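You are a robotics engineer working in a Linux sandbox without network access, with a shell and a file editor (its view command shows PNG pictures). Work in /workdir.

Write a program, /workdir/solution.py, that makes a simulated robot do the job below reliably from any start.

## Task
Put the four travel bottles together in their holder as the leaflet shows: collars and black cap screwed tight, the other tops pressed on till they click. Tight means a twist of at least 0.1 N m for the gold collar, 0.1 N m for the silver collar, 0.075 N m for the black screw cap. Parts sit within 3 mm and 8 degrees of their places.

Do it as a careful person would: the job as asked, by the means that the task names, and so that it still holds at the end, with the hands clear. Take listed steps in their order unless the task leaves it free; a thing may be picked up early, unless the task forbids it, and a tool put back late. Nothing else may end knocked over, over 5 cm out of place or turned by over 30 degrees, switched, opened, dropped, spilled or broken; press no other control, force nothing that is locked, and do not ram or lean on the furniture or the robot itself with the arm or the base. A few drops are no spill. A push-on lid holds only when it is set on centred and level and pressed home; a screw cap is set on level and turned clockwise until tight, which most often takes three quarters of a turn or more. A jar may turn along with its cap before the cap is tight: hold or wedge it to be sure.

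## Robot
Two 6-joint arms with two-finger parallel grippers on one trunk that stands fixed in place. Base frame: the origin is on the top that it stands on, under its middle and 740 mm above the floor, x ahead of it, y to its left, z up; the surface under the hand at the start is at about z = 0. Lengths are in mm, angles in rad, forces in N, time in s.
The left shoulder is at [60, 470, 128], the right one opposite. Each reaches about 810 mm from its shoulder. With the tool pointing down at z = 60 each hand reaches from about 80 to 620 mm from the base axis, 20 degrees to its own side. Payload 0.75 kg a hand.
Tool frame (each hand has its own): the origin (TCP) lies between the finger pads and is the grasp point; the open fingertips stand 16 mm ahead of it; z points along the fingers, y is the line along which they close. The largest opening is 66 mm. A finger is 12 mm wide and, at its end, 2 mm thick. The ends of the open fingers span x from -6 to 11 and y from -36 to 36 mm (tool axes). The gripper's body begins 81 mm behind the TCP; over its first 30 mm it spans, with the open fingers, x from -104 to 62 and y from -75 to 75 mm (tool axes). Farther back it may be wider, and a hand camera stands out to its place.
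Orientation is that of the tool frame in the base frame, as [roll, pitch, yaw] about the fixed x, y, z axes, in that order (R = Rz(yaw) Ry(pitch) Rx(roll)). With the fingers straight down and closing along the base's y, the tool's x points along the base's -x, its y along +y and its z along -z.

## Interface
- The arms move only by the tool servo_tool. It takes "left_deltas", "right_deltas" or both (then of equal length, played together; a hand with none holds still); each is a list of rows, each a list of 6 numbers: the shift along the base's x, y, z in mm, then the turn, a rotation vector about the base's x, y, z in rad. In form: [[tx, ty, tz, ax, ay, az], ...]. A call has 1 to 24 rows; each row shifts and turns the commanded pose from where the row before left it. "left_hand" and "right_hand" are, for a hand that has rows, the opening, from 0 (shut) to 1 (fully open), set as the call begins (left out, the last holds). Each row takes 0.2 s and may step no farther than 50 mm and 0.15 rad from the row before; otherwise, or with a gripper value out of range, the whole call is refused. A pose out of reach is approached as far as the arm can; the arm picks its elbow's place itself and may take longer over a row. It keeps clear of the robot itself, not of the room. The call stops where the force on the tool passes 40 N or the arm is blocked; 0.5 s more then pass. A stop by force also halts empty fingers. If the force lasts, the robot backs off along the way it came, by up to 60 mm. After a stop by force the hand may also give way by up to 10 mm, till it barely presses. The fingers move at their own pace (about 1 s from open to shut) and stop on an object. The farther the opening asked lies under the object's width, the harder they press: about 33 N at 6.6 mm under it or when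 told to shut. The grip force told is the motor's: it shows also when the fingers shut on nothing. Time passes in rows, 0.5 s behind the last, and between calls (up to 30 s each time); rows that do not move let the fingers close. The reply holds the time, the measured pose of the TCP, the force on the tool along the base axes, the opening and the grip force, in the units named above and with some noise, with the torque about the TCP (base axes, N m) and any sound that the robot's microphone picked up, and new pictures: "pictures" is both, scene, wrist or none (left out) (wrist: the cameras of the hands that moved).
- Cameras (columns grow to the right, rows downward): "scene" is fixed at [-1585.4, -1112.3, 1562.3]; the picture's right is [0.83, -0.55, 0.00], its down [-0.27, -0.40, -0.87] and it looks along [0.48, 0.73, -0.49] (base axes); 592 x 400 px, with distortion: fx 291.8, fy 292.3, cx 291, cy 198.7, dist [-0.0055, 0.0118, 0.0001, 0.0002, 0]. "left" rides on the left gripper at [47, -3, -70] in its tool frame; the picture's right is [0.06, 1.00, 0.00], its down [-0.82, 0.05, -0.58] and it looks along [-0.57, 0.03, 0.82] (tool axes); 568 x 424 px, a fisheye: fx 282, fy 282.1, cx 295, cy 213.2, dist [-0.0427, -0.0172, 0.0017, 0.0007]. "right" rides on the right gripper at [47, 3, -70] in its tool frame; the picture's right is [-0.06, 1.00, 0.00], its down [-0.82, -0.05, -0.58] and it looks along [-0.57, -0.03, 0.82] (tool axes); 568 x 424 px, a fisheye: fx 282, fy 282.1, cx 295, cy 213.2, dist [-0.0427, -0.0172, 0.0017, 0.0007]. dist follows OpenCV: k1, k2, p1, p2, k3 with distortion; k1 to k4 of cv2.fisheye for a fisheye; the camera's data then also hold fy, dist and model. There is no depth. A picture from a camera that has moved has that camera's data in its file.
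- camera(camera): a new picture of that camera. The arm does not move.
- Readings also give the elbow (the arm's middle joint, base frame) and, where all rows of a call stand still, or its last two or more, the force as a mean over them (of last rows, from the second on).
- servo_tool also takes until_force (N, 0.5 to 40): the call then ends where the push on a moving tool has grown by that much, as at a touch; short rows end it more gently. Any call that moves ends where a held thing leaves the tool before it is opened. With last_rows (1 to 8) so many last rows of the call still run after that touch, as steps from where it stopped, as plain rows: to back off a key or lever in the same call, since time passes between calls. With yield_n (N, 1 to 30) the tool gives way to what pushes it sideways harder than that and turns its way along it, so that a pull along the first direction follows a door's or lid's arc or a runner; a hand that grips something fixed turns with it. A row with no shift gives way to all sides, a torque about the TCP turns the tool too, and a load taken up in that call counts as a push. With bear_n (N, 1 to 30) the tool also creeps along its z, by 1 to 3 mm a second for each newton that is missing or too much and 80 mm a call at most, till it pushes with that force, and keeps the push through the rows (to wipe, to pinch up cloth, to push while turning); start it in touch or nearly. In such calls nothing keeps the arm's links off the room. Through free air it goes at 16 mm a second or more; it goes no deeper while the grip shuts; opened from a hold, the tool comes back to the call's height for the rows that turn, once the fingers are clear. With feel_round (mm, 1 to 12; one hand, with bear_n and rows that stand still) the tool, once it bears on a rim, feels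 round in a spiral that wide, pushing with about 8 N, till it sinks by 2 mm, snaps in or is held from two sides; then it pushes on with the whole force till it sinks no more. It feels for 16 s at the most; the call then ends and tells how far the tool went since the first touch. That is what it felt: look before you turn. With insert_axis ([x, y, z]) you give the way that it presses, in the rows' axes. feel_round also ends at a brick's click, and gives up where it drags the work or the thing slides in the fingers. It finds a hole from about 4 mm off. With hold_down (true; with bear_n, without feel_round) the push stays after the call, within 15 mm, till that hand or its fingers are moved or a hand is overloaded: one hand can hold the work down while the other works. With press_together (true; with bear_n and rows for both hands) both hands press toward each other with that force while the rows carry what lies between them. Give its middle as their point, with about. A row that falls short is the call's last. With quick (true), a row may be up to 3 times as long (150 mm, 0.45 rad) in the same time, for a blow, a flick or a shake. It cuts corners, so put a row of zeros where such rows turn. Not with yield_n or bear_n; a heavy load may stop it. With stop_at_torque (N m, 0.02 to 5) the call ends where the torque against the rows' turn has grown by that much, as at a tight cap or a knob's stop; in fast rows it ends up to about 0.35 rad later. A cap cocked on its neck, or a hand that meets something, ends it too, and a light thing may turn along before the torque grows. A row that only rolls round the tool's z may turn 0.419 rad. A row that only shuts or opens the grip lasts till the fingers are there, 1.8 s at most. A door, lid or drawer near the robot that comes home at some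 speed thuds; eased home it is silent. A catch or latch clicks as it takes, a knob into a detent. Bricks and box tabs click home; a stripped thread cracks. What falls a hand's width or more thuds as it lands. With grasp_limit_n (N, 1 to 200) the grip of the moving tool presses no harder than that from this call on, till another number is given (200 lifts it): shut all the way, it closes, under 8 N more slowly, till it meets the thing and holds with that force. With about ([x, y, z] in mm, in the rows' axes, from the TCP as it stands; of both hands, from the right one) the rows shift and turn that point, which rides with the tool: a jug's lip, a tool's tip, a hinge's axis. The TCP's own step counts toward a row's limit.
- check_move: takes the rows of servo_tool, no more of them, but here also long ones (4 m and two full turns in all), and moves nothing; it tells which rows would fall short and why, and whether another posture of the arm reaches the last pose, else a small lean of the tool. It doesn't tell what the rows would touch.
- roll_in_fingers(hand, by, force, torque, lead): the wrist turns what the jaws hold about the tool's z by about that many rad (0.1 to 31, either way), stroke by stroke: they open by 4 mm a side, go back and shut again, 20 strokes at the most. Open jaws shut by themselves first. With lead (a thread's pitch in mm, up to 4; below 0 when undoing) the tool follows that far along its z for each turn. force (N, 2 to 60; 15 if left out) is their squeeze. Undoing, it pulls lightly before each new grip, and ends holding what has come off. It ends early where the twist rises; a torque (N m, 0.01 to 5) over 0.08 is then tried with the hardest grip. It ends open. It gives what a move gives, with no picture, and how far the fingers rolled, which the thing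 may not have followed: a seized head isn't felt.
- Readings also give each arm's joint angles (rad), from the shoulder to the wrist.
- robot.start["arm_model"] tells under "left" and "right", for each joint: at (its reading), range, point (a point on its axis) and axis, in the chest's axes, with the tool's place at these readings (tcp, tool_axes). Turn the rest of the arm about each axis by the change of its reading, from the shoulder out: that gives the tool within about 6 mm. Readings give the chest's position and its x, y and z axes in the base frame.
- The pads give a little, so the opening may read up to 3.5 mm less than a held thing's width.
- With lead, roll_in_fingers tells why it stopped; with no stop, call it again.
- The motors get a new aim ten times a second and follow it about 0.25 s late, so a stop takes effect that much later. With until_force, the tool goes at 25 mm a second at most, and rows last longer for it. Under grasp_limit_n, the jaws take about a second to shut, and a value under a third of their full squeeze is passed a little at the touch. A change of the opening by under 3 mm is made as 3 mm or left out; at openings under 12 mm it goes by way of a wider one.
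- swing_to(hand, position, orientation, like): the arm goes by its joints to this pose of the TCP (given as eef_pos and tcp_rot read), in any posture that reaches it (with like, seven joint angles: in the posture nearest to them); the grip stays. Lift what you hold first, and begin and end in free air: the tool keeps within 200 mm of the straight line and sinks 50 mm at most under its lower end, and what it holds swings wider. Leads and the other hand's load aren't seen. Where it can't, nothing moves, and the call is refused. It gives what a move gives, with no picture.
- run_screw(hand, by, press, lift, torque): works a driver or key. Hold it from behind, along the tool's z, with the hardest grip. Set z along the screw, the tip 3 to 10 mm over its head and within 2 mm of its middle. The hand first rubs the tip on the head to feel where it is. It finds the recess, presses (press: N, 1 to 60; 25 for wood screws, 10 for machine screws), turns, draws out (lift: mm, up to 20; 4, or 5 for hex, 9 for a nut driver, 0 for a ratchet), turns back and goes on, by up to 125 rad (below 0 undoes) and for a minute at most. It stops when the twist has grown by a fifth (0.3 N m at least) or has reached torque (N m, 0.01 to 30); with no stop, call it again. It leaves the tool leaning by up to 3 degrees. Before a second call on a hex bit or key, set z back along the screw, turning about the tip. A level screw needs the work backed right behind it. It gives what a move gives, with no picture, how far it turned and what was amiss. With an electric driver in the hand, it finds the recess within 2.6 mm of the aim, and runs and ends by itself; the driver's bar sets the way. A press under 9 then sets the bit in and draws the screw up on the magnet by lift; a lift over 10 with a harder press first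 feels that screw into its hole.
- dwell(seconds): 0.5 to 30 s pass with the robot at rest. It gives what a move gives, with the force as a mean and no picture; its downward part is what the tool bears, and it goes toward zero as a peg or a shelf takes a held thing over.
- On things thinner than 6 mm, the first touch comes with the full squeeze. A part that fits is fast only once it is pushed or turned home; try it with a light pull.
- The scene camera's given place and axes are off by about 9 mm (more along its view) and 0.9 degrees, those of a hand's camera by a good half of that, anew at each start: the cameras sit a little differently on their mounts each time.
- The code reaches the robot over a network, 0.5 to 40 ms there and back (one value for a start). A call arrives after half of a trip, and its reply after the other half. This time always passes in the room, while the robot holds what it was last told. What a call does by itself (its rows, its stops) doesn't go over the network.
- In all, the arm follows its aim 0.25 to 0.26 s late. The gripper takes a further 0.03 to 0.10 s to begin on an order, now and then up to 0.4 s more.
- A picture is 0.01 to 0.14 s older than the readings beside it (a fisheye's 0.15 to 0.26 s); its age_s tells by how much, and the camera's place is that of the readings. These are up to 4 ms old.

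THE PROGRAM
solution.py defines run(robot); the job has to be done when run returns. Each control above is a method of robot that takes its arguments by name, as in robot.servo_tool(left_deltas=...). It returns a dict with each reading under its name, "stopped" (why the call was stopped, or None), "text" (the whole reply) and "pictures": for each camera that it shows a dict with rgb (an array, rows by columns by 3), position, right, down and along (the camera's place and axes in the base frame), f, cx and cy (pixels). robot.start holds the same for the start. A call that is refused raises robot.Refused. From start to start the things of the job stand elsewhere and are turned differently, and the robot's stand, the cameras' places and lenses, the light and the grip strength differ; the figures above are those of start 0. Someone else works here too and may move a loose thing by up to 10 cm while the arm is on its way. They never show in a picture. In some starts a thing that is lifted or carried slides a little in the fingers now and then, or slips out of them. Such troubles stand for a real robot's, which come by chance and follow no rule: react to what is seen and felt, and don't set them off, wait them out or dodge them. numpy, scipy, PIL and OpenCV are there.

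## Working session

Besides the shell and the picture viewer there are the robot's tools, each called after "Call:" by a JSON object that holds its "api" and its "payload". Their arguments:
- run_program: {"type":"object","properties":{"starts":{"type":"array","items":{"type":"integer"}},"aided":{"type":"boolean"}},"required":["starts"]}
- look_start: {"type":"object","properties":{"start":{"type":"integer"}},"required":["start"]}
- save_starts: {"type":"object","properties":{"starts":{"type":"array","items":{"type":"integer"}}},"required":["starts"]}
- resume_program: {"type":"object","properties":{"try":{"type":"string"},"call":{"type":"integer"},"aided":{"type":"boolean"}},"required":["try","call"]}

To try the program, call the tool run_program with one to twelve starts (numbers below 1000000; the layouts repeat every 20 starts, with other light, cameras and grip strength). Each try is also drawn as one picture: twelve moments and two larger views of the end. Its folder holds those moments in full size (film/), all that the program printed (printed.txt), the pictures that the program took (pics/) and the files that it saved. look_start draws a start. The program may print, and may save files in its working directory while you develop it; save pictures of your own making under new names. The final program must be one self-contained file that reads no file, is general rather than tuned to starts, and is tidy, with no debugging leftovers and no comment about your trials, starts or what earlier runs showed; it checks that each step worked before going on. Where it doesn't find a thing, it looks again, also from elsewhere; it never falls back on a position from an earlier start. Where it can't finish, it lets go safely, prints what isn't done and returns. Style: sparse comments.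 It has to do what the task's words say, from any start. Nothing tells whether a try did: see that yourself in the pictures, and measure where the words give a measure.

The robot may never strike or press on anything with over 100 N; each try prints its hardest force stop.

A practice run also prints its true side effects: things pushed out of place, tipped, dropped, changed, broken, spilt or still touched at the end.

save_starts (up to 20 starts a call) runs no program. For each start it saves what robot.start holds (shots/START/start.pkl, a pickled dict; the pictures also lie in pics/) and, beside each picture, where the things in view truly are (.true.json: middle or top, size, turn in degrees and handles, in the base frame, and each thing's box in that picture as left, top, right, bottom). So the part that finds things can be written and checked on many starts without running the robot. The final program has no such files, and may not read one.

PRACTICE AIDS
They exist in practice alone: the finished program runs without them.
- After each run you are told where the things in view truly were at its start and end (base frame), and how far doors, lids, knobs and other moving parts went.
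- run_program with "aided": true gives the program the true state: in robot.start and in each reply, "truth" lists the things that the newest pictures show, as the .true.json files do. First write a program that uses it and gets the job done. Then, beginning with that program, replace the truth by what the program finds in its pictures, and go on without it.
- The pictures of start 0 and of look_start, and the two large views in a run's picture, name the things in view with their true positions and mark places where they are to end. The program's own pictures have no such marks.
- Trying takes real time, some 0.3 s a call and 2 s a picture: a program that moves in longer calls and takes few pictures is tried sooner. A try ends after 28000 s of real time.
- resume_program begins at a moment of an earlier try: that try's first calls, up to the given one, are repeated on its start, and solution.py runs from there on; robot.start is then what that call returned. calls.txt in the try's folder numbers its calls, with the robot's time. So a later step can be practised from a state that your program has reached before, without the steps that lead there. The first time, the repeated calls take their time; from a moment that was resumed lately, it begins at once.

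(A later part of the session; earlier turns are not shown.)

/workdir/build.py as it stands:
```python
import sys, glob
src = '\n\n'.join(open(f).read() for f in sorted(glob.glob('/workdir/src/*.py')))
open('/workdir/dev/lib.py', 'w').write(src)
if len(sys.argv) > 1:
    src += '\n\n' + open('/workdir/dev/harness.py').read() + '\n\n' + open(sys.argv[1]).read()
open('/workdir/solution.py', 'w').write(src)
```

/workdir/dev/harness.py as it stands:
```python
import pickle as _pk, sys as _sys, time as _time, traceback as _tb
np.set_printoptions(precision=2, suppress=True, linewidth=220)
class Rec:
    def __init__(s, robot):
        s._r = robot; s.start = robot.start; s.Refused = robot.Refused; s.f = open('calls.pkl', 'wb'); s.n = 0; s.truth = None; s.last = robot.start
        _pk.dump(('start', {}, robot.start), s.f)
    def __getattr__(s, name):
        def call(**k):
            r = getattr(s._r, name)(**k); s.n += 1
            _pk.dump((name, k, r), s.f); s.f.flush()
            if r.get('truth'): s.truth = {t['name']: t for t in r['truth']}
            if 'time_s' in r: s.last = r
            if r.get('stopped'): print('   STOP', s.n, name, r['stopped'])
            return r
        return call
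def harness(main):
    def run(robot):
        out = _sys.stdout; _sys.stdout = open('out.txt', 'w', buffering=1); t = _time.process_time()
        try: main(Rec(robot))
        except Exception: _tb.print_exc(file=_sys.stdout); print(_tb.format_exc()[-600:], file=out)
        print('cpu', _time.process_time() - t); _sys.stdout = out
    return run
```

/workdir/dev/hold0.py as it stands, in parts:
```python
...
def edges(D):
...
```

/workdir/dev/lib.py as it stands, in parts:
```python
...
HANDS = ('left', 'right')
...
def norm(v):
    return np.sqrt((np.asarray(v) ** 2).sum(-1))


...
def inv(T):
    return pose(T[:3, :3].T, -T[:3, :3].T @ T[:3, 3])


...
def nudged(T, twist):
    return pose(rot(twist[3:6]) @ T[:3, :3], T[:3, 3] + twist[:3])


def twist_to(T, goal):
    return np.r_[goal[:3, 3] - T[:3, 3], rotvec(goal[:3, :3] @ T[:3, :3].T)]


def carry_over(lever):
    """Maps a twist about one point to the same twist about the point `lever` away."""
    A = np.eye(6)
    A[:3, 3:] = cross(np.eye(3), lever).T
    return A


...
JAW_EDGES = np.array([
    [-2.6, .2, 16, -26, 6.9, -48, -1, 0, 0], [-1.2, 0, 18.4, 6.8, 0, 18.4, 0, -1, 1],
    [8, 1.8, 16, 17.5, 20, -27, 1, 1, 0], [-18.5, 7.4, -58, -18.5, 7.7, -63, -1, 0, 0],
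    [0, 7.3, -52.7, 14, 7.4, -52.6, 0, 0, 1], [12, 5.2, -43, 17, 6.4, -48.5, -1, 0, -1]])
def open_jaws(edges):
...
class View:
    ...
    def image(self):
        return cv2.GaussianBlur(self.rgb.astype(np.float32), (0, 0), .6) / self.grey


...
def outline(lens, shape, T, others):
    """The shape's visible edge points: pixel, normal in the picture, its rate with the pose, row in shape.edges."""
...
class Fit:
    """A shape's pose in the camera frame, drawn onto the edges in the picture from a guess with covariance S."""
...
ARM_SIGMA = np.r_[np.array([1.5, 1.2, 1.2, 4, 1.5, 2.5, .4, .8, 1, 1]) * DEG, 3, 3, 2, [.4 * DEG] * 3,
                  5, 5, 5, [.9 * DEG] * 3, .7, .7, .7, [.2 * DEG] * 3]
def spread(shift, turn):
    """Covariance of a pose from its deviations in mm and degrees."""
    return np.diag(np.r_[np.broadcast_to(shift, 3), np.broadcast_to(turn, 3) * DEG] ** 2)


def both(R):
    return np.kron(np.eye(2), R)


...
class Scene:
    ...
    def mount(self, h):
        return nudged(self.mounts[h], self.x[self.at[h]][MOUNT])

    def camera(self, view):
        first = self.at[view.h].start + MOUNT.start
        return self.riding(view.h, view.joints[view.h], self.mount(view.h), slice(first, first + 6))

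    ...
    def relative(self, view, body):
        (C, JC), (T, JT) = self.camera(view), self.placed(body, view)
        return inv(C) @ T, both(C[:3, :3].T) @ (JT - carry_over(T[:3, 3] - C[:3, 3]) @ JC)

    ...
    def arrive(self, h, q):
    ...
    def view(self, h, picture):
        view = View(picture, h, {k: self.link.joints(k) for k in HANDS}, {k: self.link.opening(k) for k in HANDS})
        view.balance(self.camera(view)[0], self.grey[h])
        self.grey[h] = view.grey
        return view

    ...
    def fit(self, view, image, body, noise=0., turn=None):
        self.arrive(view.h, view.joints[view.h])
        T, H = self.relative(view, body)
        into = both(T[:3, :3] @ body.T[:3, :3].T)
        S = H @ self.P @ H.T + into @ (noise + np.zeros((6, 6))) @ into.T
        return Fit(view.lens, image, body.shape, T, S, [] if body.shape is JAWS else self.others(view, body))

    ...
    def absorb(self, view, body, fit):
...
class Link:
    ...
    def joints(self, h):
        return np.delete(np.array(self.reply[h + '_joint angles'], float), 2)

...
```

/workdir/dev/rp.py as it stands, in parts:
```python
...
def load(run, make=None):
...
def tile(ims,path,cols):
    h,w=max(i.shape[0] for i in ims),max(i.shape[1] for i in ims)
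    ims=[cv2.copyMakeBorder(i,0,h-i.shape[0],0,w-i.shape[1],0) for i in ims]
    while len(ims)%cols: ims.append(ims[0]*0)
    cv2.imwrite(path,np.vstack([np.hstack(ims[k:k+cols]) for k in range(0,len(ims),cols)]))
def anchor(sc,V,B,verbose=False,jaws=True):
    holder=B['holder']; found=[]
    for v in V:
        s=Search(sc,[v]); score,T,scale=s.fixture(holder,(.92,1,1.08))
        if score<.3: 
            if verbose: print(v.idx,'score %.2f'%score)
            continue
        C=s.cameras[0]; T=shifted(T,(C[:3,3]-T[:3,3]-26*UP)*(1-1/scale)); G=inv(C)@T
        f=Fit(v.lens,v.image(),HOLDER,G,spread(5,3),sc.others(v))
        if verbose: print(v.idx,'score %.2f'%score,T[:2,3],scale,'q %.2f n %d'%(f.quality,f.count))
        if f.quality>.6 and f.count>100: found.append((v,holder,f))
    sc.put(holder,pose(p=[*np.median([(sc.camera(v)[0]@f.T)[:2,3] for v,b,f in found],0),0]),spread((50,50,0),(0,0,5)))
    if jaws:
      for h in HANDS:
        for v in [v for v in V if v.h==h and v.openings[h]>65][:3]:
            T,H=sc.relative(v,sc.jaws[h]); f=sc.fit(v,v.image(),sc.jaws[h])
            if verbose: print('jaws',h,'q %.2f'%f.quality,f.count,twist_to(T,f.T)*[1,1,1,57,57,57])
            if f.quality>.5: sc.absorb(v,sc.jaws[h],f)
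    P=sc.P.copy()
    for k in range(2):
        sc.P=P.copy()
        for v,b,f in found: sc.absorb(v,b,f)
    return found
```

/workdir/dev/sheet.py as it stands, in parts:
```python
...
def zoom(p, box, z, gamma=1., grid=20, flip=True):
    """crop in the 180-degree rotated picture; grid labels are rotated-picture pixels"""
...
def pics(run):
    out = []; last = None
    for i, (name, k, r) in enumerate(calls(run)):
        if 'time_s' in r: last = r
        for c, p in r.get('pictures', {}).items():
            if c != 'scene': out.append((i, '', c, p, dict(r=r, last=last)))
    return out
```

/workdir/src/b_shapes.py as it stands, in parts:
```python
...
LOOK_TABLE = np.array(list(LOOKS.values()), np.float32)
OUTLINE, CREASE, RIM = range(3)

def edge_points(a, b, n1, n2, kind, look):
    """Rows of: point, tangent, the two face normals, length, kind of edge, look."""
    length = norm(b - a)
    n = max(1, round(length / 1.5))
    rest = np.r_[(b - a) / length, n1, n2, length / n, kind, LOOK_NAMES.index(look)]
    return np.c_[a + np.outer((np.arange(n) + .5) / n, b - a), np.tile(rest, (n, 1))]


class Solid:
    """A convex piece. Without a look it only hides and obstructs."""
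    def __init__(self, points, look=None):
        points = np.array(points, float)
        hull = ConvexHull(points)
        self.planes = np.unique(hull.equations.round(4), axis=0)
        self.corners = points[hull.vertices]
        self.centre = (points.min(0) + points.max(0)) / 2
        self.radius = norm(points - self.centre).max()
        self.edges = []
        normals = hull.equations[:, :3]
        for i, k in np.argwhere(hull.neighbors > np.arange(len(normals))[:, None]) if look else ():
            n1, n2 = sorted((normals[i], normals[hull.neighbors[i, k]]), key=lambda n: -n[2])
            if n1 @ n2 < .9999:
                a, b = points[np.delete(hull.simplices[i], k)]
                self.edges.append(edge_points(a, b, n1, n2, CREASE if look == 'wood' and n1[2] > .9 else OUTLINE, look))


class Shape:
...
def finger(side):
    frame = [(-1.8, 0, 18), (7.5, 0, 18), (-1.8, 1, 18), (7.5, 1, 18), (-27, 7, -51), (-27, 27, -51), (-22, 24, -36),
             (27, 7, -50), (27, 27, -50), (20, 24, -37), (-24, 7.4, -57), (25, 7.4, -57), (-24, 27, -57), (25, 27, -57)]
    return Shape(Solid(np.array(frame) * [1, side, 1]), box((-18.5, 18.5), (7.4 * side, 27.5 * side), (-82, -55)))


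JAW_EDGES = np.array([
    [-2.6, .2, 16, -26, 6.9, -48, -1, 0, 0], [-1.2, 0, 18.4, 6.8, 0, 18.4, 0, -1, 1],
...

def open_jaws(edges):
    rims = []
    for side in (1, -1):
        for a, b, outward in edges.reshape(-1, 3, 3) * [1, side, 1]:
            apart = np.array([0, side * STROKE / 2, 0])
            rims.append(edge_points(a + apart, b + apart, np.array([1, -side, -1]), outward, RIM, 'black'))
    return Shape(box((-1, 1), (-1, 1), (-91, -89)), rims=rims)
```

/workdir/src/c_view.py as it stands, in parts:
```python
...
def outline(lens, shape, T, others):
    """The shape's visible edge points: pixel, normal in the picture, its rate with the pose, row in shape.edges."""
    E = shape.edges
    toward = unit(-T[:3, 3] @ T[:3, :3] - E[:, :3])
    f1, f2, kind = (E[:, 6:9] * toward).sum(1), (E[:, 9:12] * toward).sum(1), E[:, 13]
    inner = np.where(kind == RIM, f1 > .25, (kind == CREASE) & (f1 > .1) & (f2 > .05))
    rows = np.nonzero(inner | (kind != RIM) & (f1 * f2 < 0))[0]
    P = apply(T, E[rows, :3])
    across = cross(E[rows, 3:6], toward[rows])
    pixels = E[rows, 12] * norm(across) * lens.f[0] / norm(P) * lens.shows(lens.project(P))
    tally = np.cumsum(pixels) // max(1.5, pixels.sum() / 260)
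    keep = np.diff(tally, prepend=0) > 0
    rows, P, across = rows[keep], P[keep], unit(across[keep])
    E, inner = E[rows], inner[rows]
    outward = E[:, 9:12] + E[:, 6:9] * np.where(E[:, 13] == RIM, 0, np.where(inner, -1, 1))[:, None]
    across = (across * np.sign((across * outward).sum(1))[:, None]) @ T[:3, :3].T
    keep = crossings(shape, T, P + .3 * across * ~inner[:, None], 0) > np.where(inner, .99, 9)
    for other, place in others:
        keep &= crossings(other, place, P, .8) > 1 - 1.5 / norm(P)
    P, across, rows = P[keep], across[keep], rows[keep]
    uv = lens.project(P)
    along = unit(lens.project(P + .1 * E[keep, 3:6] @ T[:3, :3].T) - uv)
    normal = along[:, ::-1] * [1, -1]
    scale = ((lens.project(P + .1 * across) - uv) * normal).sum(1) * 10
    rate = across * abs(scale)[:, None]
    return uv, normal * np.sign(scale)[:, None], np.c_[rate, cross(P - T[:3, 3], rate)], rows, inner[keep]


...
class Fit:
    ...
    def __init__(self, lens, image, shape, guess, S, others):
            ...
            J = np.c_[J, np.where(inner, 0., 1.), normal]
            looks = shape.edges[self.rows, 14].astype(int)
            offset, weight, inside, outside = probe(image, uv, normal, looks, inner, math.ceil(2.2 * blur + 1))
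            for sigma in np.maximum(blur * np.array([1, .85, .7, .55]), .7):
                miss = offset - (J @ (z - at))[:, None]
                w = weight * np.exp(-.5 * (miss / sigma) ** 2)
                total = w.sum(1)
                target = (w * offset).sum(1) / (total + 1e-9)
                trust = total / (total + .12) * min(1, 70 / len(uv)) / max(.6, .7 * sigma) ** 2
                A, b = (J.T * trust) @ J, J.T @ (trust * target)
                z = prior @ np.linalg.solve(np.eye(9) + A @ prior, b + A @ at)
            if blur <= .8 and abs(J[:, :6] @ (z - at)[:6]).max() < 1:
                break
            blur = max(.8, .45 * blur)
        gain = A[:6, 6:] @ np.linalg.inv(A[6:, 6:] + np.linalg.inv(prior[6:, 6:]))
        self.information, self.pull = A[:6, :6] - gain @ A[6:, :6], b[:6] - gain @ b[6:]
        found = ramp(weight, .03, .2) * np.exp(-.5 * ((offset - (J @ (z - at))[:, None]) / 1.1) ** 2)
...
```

View /tmp/s1.png

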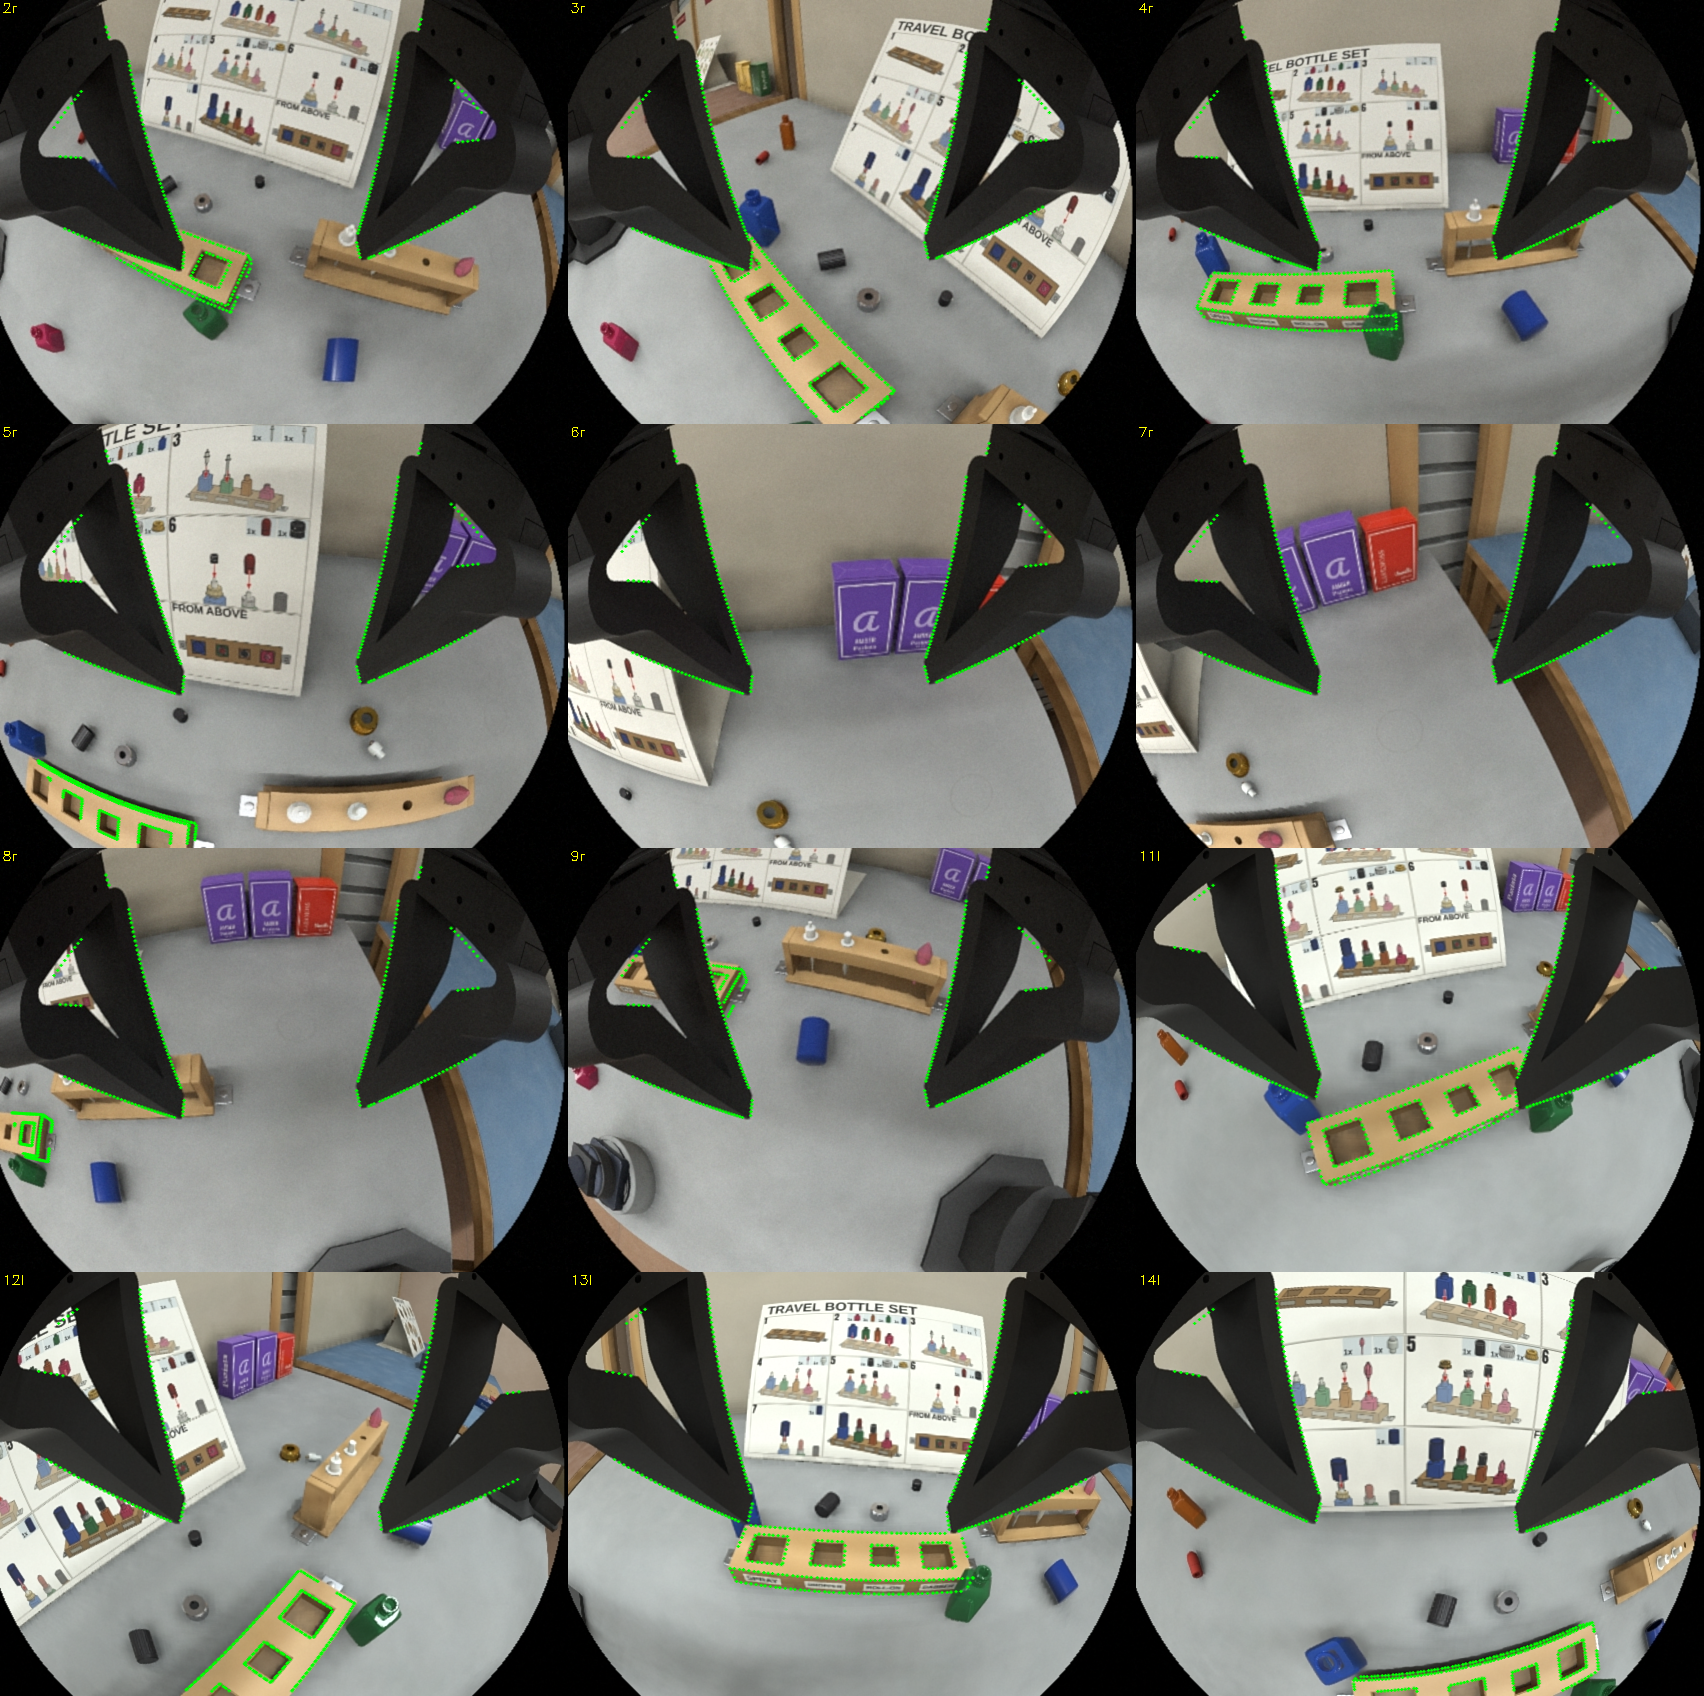

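```bash
cd /workdir/dev; cat >> rp.py <<'E'
from scipy.spatial import cKDTree
def shape_rates(make,p,free,eps=.01):
    base=make(p); E=base.edges; out=[]
    for k in free:
        q=np.array(p,float); q[k]+=eps; F=make(q).edges
        key=lambda X:np.c_[X[:,:3],3*abs(X[:,3:6])]
        j=cKDTree(key(F)).query(key(E))[1]; d=F[j,:3]-E[:,:3]; d-=F[j,3:6]*(d*F[j,3:6]).sum(1)[:,None]
        d[norm(d)>5*eps]=0; out.append(d/eps)
    return base,np.stack(out,-1)
def fit_rows(view,shape,f,others):
    uv,n,J,rows,inner=outline(view.lens,shape,f.T,others)
    assert len(rows)==len(f.rows)
    return J,rows,inner,n
E
cat > /tmp/jaw.py <<'E'
import sys; sys.path.insert(0,'/workdir/dev')
from rp import *
import os
if not os.path.exists('/tmp/jaw.pkl'):
  H=[]
  for run in ['004_start0','004_start2','004_start7']+[f'007_start{i}' for i in range(10)]:
    sc,V,B,tr=load(run); anchor(sc,V,B,jaws=False)
    for h in HANDS:
        a=sc.at[h].start+16; Vh=[v for v in V if v.h==h]; vs=[v for v in Vh if v.openings[h]>65][:5:2]+[v for v in Vh if v.openings[h]<60]
        H.append((sc.mount(h),sc.P[a:a+6,a:a+6].copy(),vs)); print(run,h,sc.x[a:a+6]*[1,1,1,57,57,57],np.sqrt(np.diag(H[-1][1]))*[1,1,1,57,57,57])
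  pickle.dump(H,open('/tmp/jaw.pkl','wb'))
H=pickle.load(open('/tmp/jaw.pkl','rb'))
E0=JAW_EDGES.copy(); E0[4,:6]=[6,7.3,-53.8,14,7.4,-53.8]; p0=E0[:,:6].ravel(); p=p0.copy()
def make(p,o=66):
    lib.STROKE=o; return open_jaws(np.c_[p.reshape(-1,6),E0[:,6:]])
X=[np.zeros(6) for _ in H]; n=len(p)
for it in range(6):
    cache={}; A=np.eye(n)/2**2; b=A@(p0-p); keep=[]; res=[]
    for k,(M,S,vs) in enumerate(H):
        Ak=np.zeros((n+6,n+6)); bk=np.zeros(n+6); W=np.linalg.inv(S+spread(.3,.05)); Ak[n:,n:]=W; bk[n:]=-W@X[k]
        for v in vs:
            o=round(v.openings[v.h])
            if o not in cache: cache[o]=shape_rates(lambda q:make(q,o),p,range(n))
            sh,D=cache[o]; T=inv(nudged(M,X[k]))
            f=Fit(v.lens,v.image(),sh,T,spread(*[(4,1),(2,.5),(.5,.1),(.1,.02),(.1,.02),(.05,.01)][it]),[])
            J,rows,inner,nn=fit_rows(v,sh,f,[]); r=f.offset+J@twist_to(T,f.T); w=f.found*(f.found>.15)/.6**2*.3
            Hm=-both(T[:3,:3])@carry_over(-inv(T)[:3,3])
            G=np.c_[np.einsum('ni,nik->nk',J[:,:3]@T[:3,:3],D[rows]),J@Hm]
            Ak+=(G.T*w)@G; bk+=G.T@(w*r); res+=list(r[f.found>.3])
        K=Ak[:n,n:]@np.linalg.inv(Ak[n:,n:]); A+=Ak[:n,:n]-K@Ak[n:,:n]; b+=bk[:n]-K@bk[n:]; keep.append((Ak,bk))
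    d=np.linalg.solve(A,b); p+=d
    for k,(Ak,bk) in enumerate(keep): X[k]=X[k]+np.linalg.solve(Ak[n:,n:],bk[n:]-Ak[n:,:n]@d)
    print(it,np.std(res),len(res))
print(p.reshape(-1,6)); print(np.array(X)[:8]*[1,1,1,57,57,57]); print(np.mean(X,0))
E
python /tmp/jaw.py
```

```text
004_start0 left [-3.39 -8.41  1.43 -0.53  1.21 -1.52] [0.53 0.85 0.99 0.12 0.12 0.82]
004_start0 right [-1.64  1.07 -1.92 -0.12 -0.59  0.29] [0.38 0.76 0.75 0.09 0.09 0.81]
004_start2 left [-4.58 -6.12  4.41 -0.19 -0.18  0.31] [0.5  0.76 0.68 0.11 0.13 0.83]
004_start2 right [ 6.96  1.33  0.81  0.09  0.24 -0.92] [0.38 0.89 0.77 0.1  0.1  0.8 ]
004_start7 left [  3.34  -2.55 -11.6   -0.53   0.19  -0.34] [0.53 0.91 0.84 0.12 0.13 0.81]
004_start7 right [ 2.34 -0.84  1.03 -0.08  0.07  0.1 ] [0.36 0.82 0.74 0.09 0.09 0.82]
007_start0 left [ -3.36  -5.72 -11.9   -0.12   0.52  -0.27] [1.86 2.35 2.71 0.48 0.4  0.84]
007_start0 right [-2.71  0.42 -7.79 -0.38 -0.11 -0.38] [1.88 2.04 2.19 0.34 0.35 0.84]
007_start1 left [ -4.67   9.52 -14.09   1.82   0.37  -0.29] [2.55 2.61 2.62 0.45 0.41 0.84]
007_start1 right [-0.78  1.27 -2.42  0.16  0.06 -0.04] [1.94 2.23 2.73 0.39 0.4  0.84]
007_start2 left [-4.48 -4.75  1.82  0.58 -0.01  0.07] [2.85 3.53 3.35 0.56 0.47 0.85]
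007_start2 right [ 6.59  2.26 -4.23  0.33  0.63  0.17] [2.69 2.72 2.7  0.47 0.39 0.84]
007_start3 left [-1.37  4.39  4.45 -0.02 -0.02  0.04] [1.69 1.91 2.09 0.31 0.32 0.84]
007_start3 right [ -1.18   1.15 -10.85   0.65  -0.34   0.18] [2.06 2.15 2.56 0.38 0.38 0.84]
007_start4 left [-6.95 -4.17  0.85 -0.4  -0.51 -0.16] [1.71 1.92 2.15 0.32 0.34 0.84]
007_start4 right [ 4.5  -3.36 -3.23  0.   -0.13  0.25] [1.93 2.06 2.78 0.36 0.38 0.84]
007_start5 left [ 0.35  5.03 -5.82 -0.34  0.49 -0.03] [1.66 1.9  2.3  0.35 0.33 0.84]
007_start5 right [  1.85   0.28 -17.41  -0.91  -0.21   0.56] [1.8  1.97 2.17 0.33 0.32 0.83]
007_start6 left [  7.63   4.87 -11.08  -0.25   0.07  -0.08] [3.16 2.48 2.74 0.44 0.38 0.84]
007_start6 right [  2.19  -9.85 -11.52  -1.19   1.16   0.11] [2.22 3.15 2.6  0.4  0.42 0.84]
007_start7 left [-0.29 -0.86 -4.45 -0.34  0.42  0.02] [3.49 2.62 4.06 0.53 0.43 0.85]
007_start7 right [ 1.89 -3.15 -4.54 -0.37  0.42 -0.28] [1.77 1.92 2.12 0.31 0.33 0.83]
007_start8 left [-0.25 -3.21 -5.53 -0.05  0.16 -0.15] [1.91 2.07 2.44 0.37 0.36 0.84]
007_start8 right [-9.28 -1.9   6.9  -0.27  0.31  0.39] [1.72 1.79 2.12 0.32 0.33 0.84]
007_start9 left [-6.74  3.67 -5.47  0.07 -0.27  0.12] [1.81 2.06 2.11 0.34 0.34 0.84]
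007_start9 right [-10.62  -5.24   6.03   0.92  -0.2    0.03] [1.85 2.06 2.6  0.38 0.38 0.84]
0 8.541114732510287 17851
1 0.5093501597855679 17561
2 0.30820106165923644 17696
3 0.25597045443849814 17685
4 0.2521880981915434 17740
5 0.25144853883271234 17747
[[ -0.71  -0.17  15.27 -24.06   6.34 -48.77]
 [ -1.14  -0.08  14.5    6.86  -0.02  14.61]
 [  8.52   1.23  15.85  17.01  20.2  -27.01]
 [-18.08   7.61 -58.02 -18.69   7.87 -62.98]
 [  6.02   7.43 -57.11  14.02   7.49 -57.1 ]
 [ 10.74   4.55 -44.36  15.1    7.09 -49.66]]
[[ 0.91  3.2   2.95  0.24 -0.69  1.63]
 [-0.89 -0.62 -3.07  0.09  0.37 -0.07]
 [ 0.18  1.07  0.08  0.16  0.18 -0.52]
 [-0.61  0.36 -2.45 -0.01  0.25  0.82]
 [ 0.96  1.95  0.68  0.2  -0.09  0.41]
 [-0.43 -1.36 -1.8   0.07  0.2  -0.36]
 [ 0.98  0.5  16.25 -0.15 -0.11  0.38]
 [ 0.12  0.13  2.79  0.39 -0.06  0.65]]
[ 0.67 -0.23  2.16 -0.   -0.    0.  ]
```

```bash
cd /workdir; python - <<'E'
s=open('src/b_shapes.py').read()
a=s.index("JAW_EDGES = "); b=s.index("def open_jaws")
s=s[:a]+'''# Finger edges that the hand's own camera sees against the background: both ends, and the way out of the finger.
JAW_EDGES = np.array([
    [-1.1, -.06, 15.6, -24.06, 6.34, -47.37, -1, 0, 0], [0, -.07, 15.92, 7.5, -.02, 16.02, 0, -1, 1],
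    [8.85, 1.97, 15.6, 17.01, 20.2, -25.61, 1, 1, 0], [-18.08, 7.61, -56.62, -18.69, 7.87, -61.58, -1, 0, 0],
    [6.02, 7.43, -55.71, 14.02, 7.49, -55.7, 0, 0, 1], [10.74, 4.55, -42.96, 15.1, 7.09, -48.26, -1, 0, -1]])


'''+s[b:]
a=s.index("    frame = [(-1.8"); b=s.index("    return Shape(Solid(np.array(frame)")
s=s[:a]+'''    frame = [(-1, 0, 16), (8.8, 0, 16), (-1, 1.5, 16), (8.8, 1.8, 16), (-26, 6.8, -52), (-26, 27, -52), (-21, 24, -36),
             (26, 6.8, -51), (26, 27, -51), (19, 24, -35), (-23, 7.4, -58), (24, 7.4, -58), (-23, 27, -58), (24, 27, -58)]
'''+s[b:]
open('src/b_shapes.py','w').write(s)
E
python build.py; cd dev; python - <<'E'
from rp import *
for s in (0,7):
  sc,V,B,tr=load(f'004_start{s}'); F=anchor(sc,V,B); print(B['holder'].T[:3,3],sc.x[:28]/ARM_SIGMA,'\n',sc.x[28:]/ARM_SIGMA)
  def res(F):
    out=[]
    for v,b,f in F:
        sc.arrive(v.h,v.joints[v.h]+9); T,H=sc.relative(v,b); C=sc.camera(v)[0]
        d=twist_to(C,b.T@inv(f.T)); out.append(np.r_[v.idx,v.h=='right',d*[1,1,1,57,57,57],f.quality])
    return np.array(out)
  R=res(F); print('004 mad',1.48*np.median(abs(R[:,2:8]),0))
  s2,V2,B2,_=load(f'007_start{s}'); F2=anchor(s2,V2,B2); print(res([(v,B['holder'],f) for v,b,f in F2]))
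  print([round(p[3]['age_s'],2) for p in pics(f'007_start{s}')])
E
```

```text
[293.59 -77.38   0.  ] [ 1.24  1.88  1.92 -2.18 -0.03  1.53 -0.05 -1.42 -2.49  0.58 -1.05  0.06  3.07  0.07  1.41 -0.33 -0.51 -1.06  1.14 -0.35  0.7   0.09 -1.68 -1.32 -0.24  0.7  -3.54 -2.51] 
 [ 0.46 -0.59 -0.64 -0.12 -0.47 -0.39  0.    0.18  0.18  0.05  1.04 -0.07  0.93 -0.95  1.75  0.12 -0.49  0.08 -0.71 -0.13 -0.36  0.2  -3.29  0.9  -2.91 -0.83 -9.28 -0.51]
004 mad [5.03 1.85 3.54 0.36 1.48 0.13]
[[ 0.    1.   -0.07  4.92  2.4  -0.77  0.01 -0.24  0.92]
 [ 0.    0.   32.46 -6.16  2.23  0.42  6.45 -0.21  0.9 ]
 [ 2.    1.   43.9  -0.07 13.37  0.09  8.77 -0.08  0.8 ]
 [ 3.    1.   -1.05  5.25  6.22 -1.15 -0.25 -0.12  0.91]
 [ 4.    1.    0.15  0.68  1.14 -0.02  0.03 -0.13  0.82]
 [ 8.    1.   15.   -1.13  4.06  0.03  2.96  0.11  0.87]
 [ 9.    1.   -1.58  9.25  8.18 -1.46  0.45 -0.97  0.89]
 [12.    0.   -0.41 -4.58  4.08  0.84  0.21  0.22  0.86]
 [13.    0.   -5.05 -2.04 -0.52  0.31 -0.49  0.05  0.81]]
[0.2, 0.21, 0.19, 0.18, 0.2, 0.19, 0.19, 0.18, 0.2, 0.18, 0.22, 0.2, 0.19, 0.21, 0.2, 0.19, 0.21, 0.2]
[294.73 -30.23   0.  ] [-0.36 -0.02 -0.46  0.19 -0.64  0.77 -0.    0.13  0.11 -0.13  0.03  0.62  4.29 -1.09  5.23  0.1   0.86 -0.13 -1.91 -0.34  0.12  0.06 -1.11 -0.87 -1.63 -0.53 -3.65 -0.13] 
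 [-0.12  0.5  -2.04  0.36 -1.47 -0.47 -0.    1.04  0.95 -0.46 -0.03 -0.63  1.95  1.49 -0.49 -0.03  0.39 -0.45  0.13 -0.1   0.22 -0.34 -2.3   0.59 -1.95 -0.18 -5.14  0.9 ]
004 mad [2.53 0.98 3.25 0.19 0.86 0.22]
[[  0.     1.    17.19   7.27  11.48  -1.56   2.9   -0.23   0.92]
 [  2.     1.    41.03   2.77  13.87  -0.47   8.41  -0.12   0.84]
 [  3.     1.    -1.91   4.08   6.3   -1.11  -0.46  -0.24   0.88]
 [  4.     1.    -0.77   2.32   0.68  -0.24  -0.25  -0.31   0.83]
 [  5.     1.   -15.9   11.7   22.84  -3.57  -4.13   0.21   0.87]
 [  8.     1.    20.01  -2.1   14.61  -0.92   3.83   0.1    0.87]
 [  9.     1.    -4.42   4.35   9.24  -0.97   0.29  -0.51   0.83]
 [ 12.     0.    -1.31  -4.03   2.37   0.64  -0.36   0.05   0.87]
 [ 13.     0.    -6.75  -5.86  -1.98   0.86  -1.44   0.69   0.8 ]]
[0.23, 0.17, 0.23, 0.21, 0.23, 0.21, 0.21, 0.23, 0.24, 0.22, 0.18, 0.19, 0.17, 0.19, 0.17, 0.17, 0.18, 0.17]
```

```bash
cd /workdir/dev; cat >> rp.py <<'E'
def draw_fit(view,f,size=560,gamma=1,pad=10):
    uv=np.array([567,423])-f.uv; c=(uv.min(0)+uv.max(0))/2; s=int(min(424,max(30,np.ptp(uv,axis=0).max()+2*pad)))
    x=int(np.clip(c[0]-s/2,0,568-s)); y=int(np.clip(c[1]-s/2,0,424-s)); z=size/s
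    im=zoom(dict(rgb=view.rgb),(x,y,x+s,y+s),z,gamma,grid=0)
    for p,g in zip((uv-(x,y)+.5)*z-.5,f.found): cv2.circle(im,tuple((p*16).astype(int)),18,(0,255,0) if g>.4 else (0,0,255),-1,cv2.LINE_AA,4)
    cv2.putText(im,f'{view.idx}{view.h[0]} q{f.quality:.2f}',(2,12),0,.45,(0,255,255),1)
    return im
E
python - <<'E'
from rp import *
s2,V2,B2,_=load(f'007_start0'); F2=anchor(s2,V2,B2)
s3,V3,B3,_=load(f'007_start7'); F3=anchor(s3,V3,B3)
L=[F2[1],F2[2],F2[5],F3[0],F3[1],F3[4]]
tile([draw_fit(v,f) for v,b,f in L],'/tmp/s1.png',3)
for v,b,f in L: print(np.sqrt(np.diag(np.linalg.inv(f.information)))*[1,1,1,57,57,57])
E
```

```text
[0.8  0.78 0.72 1.   0.72 0.48]
[0.39 0.47 0.92 0.78 0.59 0.26]
[1.86 0.71 1.64 0.77 0.48 0.2 ]
[0.7  0.73 1.25 0.92 0.46 0.24]
[0.43 0.43 1.03 0.76 0.63 0.26]
[1.44 1.83 2.21 0.83 0.62 0.53]
```

View /tmp/s1.png

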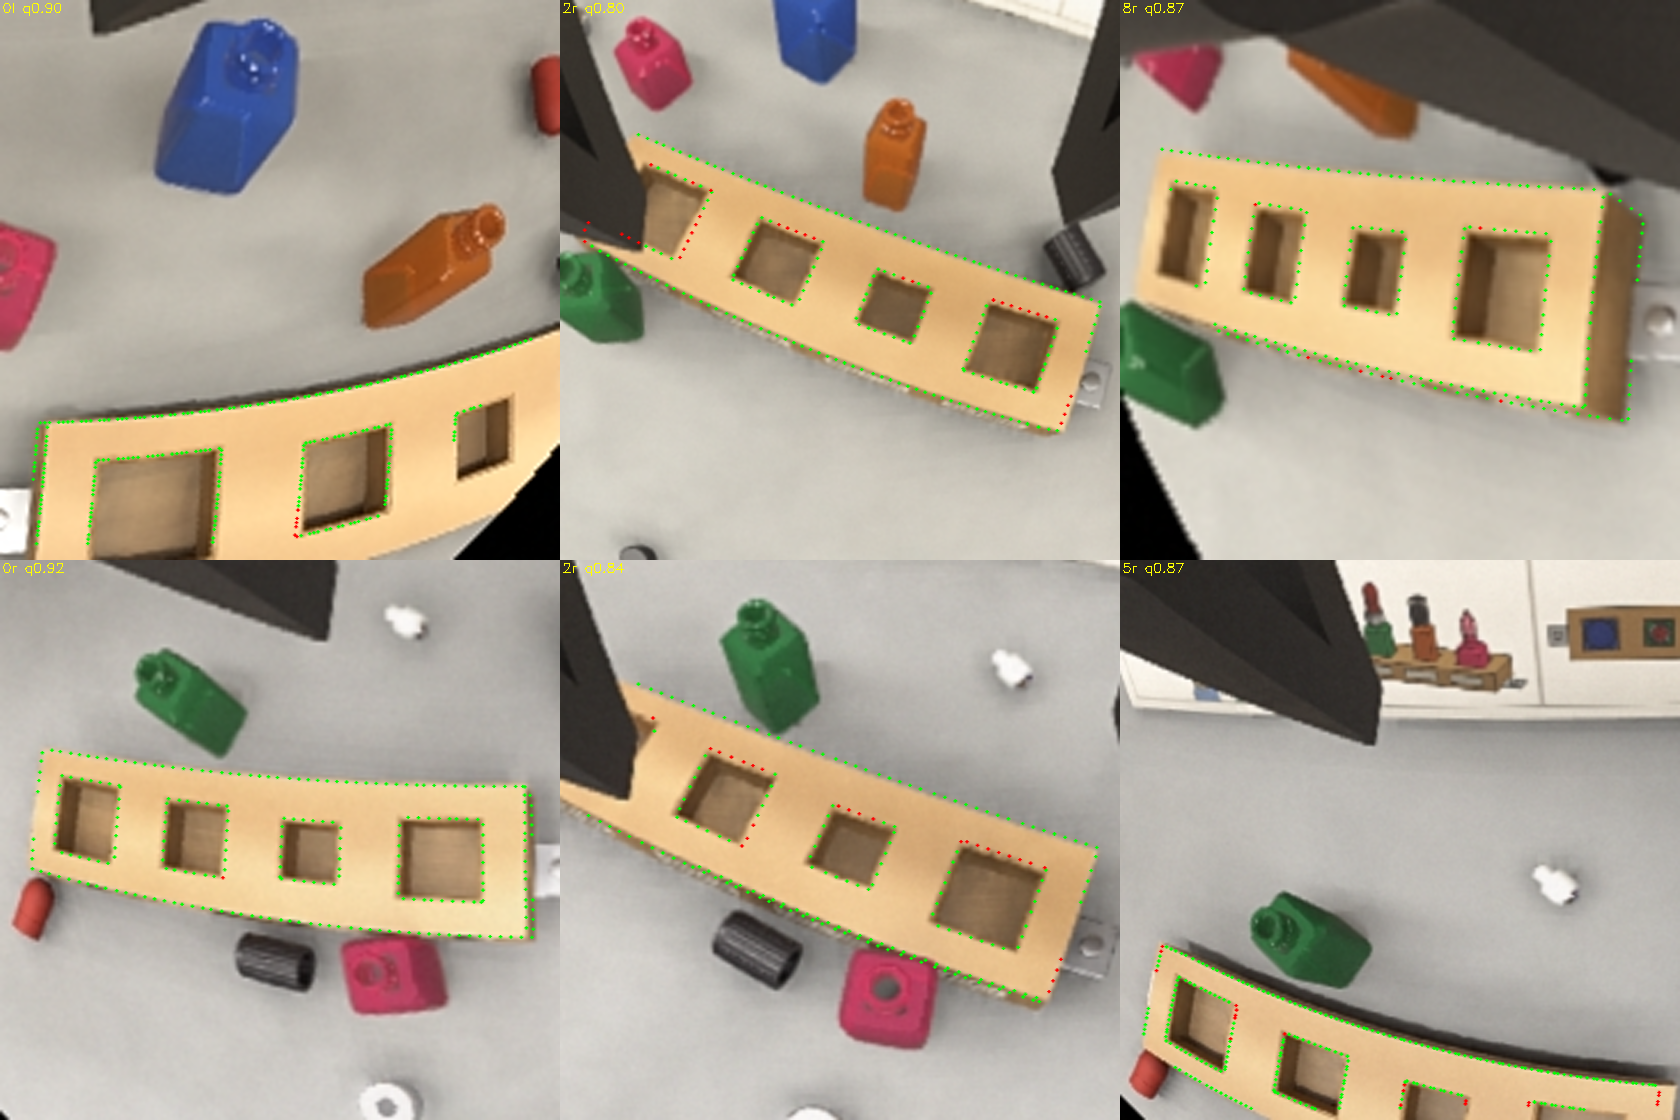

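```bash
cd /workdir; python - <<'E'
s=open('src/c_view.py').read()
s=s.replace('''    inner = np.where(kind == RIM, f1 > .25, (kind == CREASE) & (f1 > .1) & (f2 > .05))
    rows = np.nonzero(inner | (kind != RIM) & (f1 * f2 < 0))[0]
''','''    inner = np.where(kind == RIM, f1 > .25, (kind == CREASE) & (f1 > .1) & (f2 > 0))
    broad = np.maximum(f1, f2) > np.where(kind == FOOT, .35, 0)
    rows = np.nonzero(inner | (kind != RIM) & (f1 * f2 < 0) & broad)[0]
''').replace("min(1, 70 / len(uv)) / max(.6, .7 * sigma) ** 2","min(1, 100 / len(uv)) / (.7 * sigma) ** 2")
open('src/c_view.py','w').write(s)
s=open('src/b_shapes.py').read()
s=s.replace("OUTLINE, CREASE, RIM = range(3)","OUTLINE, CREASE, FOOT, RIM = range(4)").replace("""                self.edges.append(edge_points(a, b, n1, n2, CREASE if look == 'wood' and n1[2] > .9 else OUTLINE, look))""","""                kind = OUTLINE if look != 'wood' else CREASE if n1[2] > .9 else FOOT
                self.edges.append(edge_points(a, b, n1, n2, kind, look))""")
open('src/b_shapes.py','w').write(s)
s=open('dev/rp.py').read()
s=s.replace('''    for k in range(2):
        sc.P=P.copy()
        for v,b,f in found: sc.absorb(v,b,f)
    return found''','''    for v,b,f in found:
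        soft=np.linalg.inv(np.eye(6)+f.information@spread(1,1.5)); f.information,f.pull=soft@f.information,soft@f.pull; sc.absorb(v,b,f)
    for k in range(2):
        found=[(v,holder,sc.fit(v,v.image(),holder,spread(1,.3))) for v in V]
        found=[x for x in found if x[2].quality>.6 and x[2].count>60]
        sc.P=P.copy()
        for v,b,f in found: sc.absorb(v,b,f)
    return found''')
open('dev/rp.py','w').write(s)
E
python build.py; cd dev; cat > /tmp/a.py <<'E'
import sys; sys.path.insert(0,'/workdir/dev')
from rp import *
for s in (0,7):
  sc,V,B,tr=load(f'004_start{s}'); F=anchor(sc,V,B); print(B['holder'].T[:3,3],sc.x[:28]/ARM_SIGMA,'\n',sc.x[28:]/ARM_SIGMA)
  def res(F):
    out=[]
    for v,b,f in F:
        sc.arrive(v.h,v.joints[v.h]+9); T,H=sc.relative(v,b); C=sc.camera(v)[0]
        Tm=nudged(f.T,np.linalg.solve(f.information,f.pull)); d=twist_to(Tm,T)
        out.append(np.r_[v.idx,v.h=='right',both(C[:3,:3])@d*[1,1,1,57,57,57],f.quality,np.sqrt(np.diag(both(C[:3,:3])@np.linalg.inv(f.information)@both(C[:3,:3].T)))*[1,1,1,57,57,57]])
    return np.array(out)
  R=res(F); print('004 mad',1.48*np.median(abs(R[:,2:8]),0),np.median(R[:,9:],0))
  s2,V2,B2,_=load(f'007_start{s}'); F2=anchor(s2,V2,B2); print(res([(v,B['holder'],f) for v,b,f in F2]))
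E
python /tmp/a.py
```

```text
[294.73 -77.04   0.  ] [ 1.41  0.81  0.47 -2.28 -0.31  1.57  0.07 -0.35  0.2   0.33 -0.44 -0.95  1.6   0.49 -0.38 -0.38 -0.47 -1.04  1.16 -0.29  0.38  0.16 -0.01 -2.85 -0.59 -0.54 -0.3  -1.21] 
 [ 0.14 -0.46 -0.64 -0.11 -0.47 -0.38  0.07  0.22  0.39  0.03  0.43  0.94  0.52  0.01  0.87  0.04 -0.51  0.08 -0.72 -0.14 -0.25  0.19 -0.29  0.89 -3.26 -1.5  -1.97 -0.5 ]
004 mad [0.53 0.64 2.01 0.4  0.48 0.17] [0.29 0.23 0.25 0.14 0.53 0.08]
[[  0.     1.     0.85  -0.9    1.3   -0.99  -0.94  -0.26   0.92   0.69   0.39   0.73   0.36   1.41   0.08]
 [  0.     0.     0.27  -1.98   2.48   1.19  -0.95  -0.2    0.91   0.92   0.77   0.65   0.85   1.87   0.14]
 [  2.     1.     1.9   -0.27   0.76  -1.2   -2.14  -0.46   0.9    0.47   0.31   0.51   0.37   0.69   0.13]
 [  3.     1.     0.36  -0.34   5.89  -0.55  -1.17  -0.09   0.9    0.49   0.49   1.61   0.61   0.86   0.17]
 [  4.     1.    -0.04  -0.06   0.69  -0.     0.15  -0.11   0.82   0.46   0.32   0.5    0.27   0.29   0.21]
 [  5.     1.    -0.51   1.98  -3.82   1.55   0.57  -0.23   0.95   0.76   1.56   3.53   1.01   0.89   0.15]
 [  8.     1.    -0.17  -6.57   3.45  -1.28   0.02  -0.36   0.94   0.61   1.28   1.16   0.32   0.7    0.13]
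 [  9.     1.    -0.67  -1.01   1.12  -0.93   0.21  -0.64   0.89   0.64   0.6    0.82   0.44   0.37   0.29]
 [ 11.     0.    -1.11   0.81   0.21   0.72   0.08  -0.14   0.92   0.7    0.61   0.65   0.4    0.9    0.13]
 [ 12.     0.     1.52  -1.24   0.53  -0.06  -4.28  -0.05   0.85   0.62   0.34   0.41   0.29   1.22   0.08]
 [ 13.     0.    -0.71   0.73   0.79   0.37   0.05  -0.02   0.81   0.57   0.38   0.62   0.24   0.3    0.21]
 [ 14.     0.   -17.92 -13.75 -25.91   6.2   25.42  -1.19   0.98    nan    nan    nan    nan    nan    nan]]
[297.57 -30.84   0.  ] [-0.41  0.14 -1.12  0.19 -0.73  0.67 -0.12  0.48  0.24 -0.21 -0.2   0.33  1.43 -1.12  1.62  0.11  0.87 -0.08 -1.91 -0.26  0.04  0.14  0.17 -0.4  -1.42  0.26  0.81 -0.48] 
 [-0.32  0.37 -2.51  0.37 -1.45 -0.52  0.04  1.28  1.09 -0.65  0.2  -0.34  1.23  1.7  -0.88 -0.09  0.39 -0.45  0.12 -0.1   0.28 -0.35 -0.28  0.71 -2.03 -0.37  0.62  0.8 ]
004 mad [0.78 0.86 2.06 0.24 0.36 0.21] [0.3  0.26 0.32 0.12 0.43 0.08]
[[ 0.    1.    1.61 -1.97  2.36 -0.86 -0.65 -0.2   0.94  0.7   0.59  0.95  0.35  1.16  0.1 ]
 [ 2.    1.    1.06 -0.12  3.03 -0.57 -1.29 -0.25  0.93  0.5   0.37  0.59  0.41  0.69  0.14]
 [ 3.    1.    1.1   0.08  3.77 -0.03 -1.34 -0.09  0.89  0.44  0.39  0.85  0.33  0.78  0.11]
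 [ 4.    1.    0.45  0.32  1.85 -0.15 -0.24 -0.27  0.82  0.44  0.32  0.47  0.25  0.28  0.21]
 [ 5.    1.    1.14 -1.02  1.13 -0.58  0.59 -0.1   0.92  0.53  0.45  0.76  0.3   0.79  0.08]
 [ 8.    1.    2.2  -6.74  3.61 -0.98 -0.16 -0.21  0.94  0.67  1.74  1.34  0.33  0.66  0.15]
 [ 9.    1.   -2.35 -1.26  2.66 -0.51  0.05 -0.2   0.82  0.85  0.96  1.08  0.47  0.43  0.33]
 [11.    0.    2.21  0.76 -0.02  1.92 -0.73  0.7   0.77  0.9   0.6   1.33  0.8   1.07  0.25]
 [12.    0.    1.71 -0.91  0.68  0.46 -2.05  0.11  0.87  0.48  0.36  0.56  0.24  0.88  0.08]
 [13.    0.    1.32  1.07  1.52  0.71 -0.01  0.64  0.79  0.58  0.37  0.65  0.29  0.3   0.23]
 [17.    0.    1.61  6.93  5.1   0.62  0.28  0.06  0.81  0.87  2.26  1.69  0.49  0.66  0.25]
 [18.    0.   -4.87  8.48  9.71  1.02  1.04 -0.17  0.89  1.7   1.41  2.1   0.53  0.56  0.38]]/tmp/a.py:10: RuntimeWarning: invalid value encountered in sqrt
  out.append(np.r_[v.idx,v.h=='right',both(C[:3,:3])@d*[1,1,1,57,57,57],f.quality,np.sqrt(np.diag(both(C[:3,:3])@np.linalg.inv(f.information)@both(C[:3,:3].T)))*[1,1,1,57,57,57]])
```

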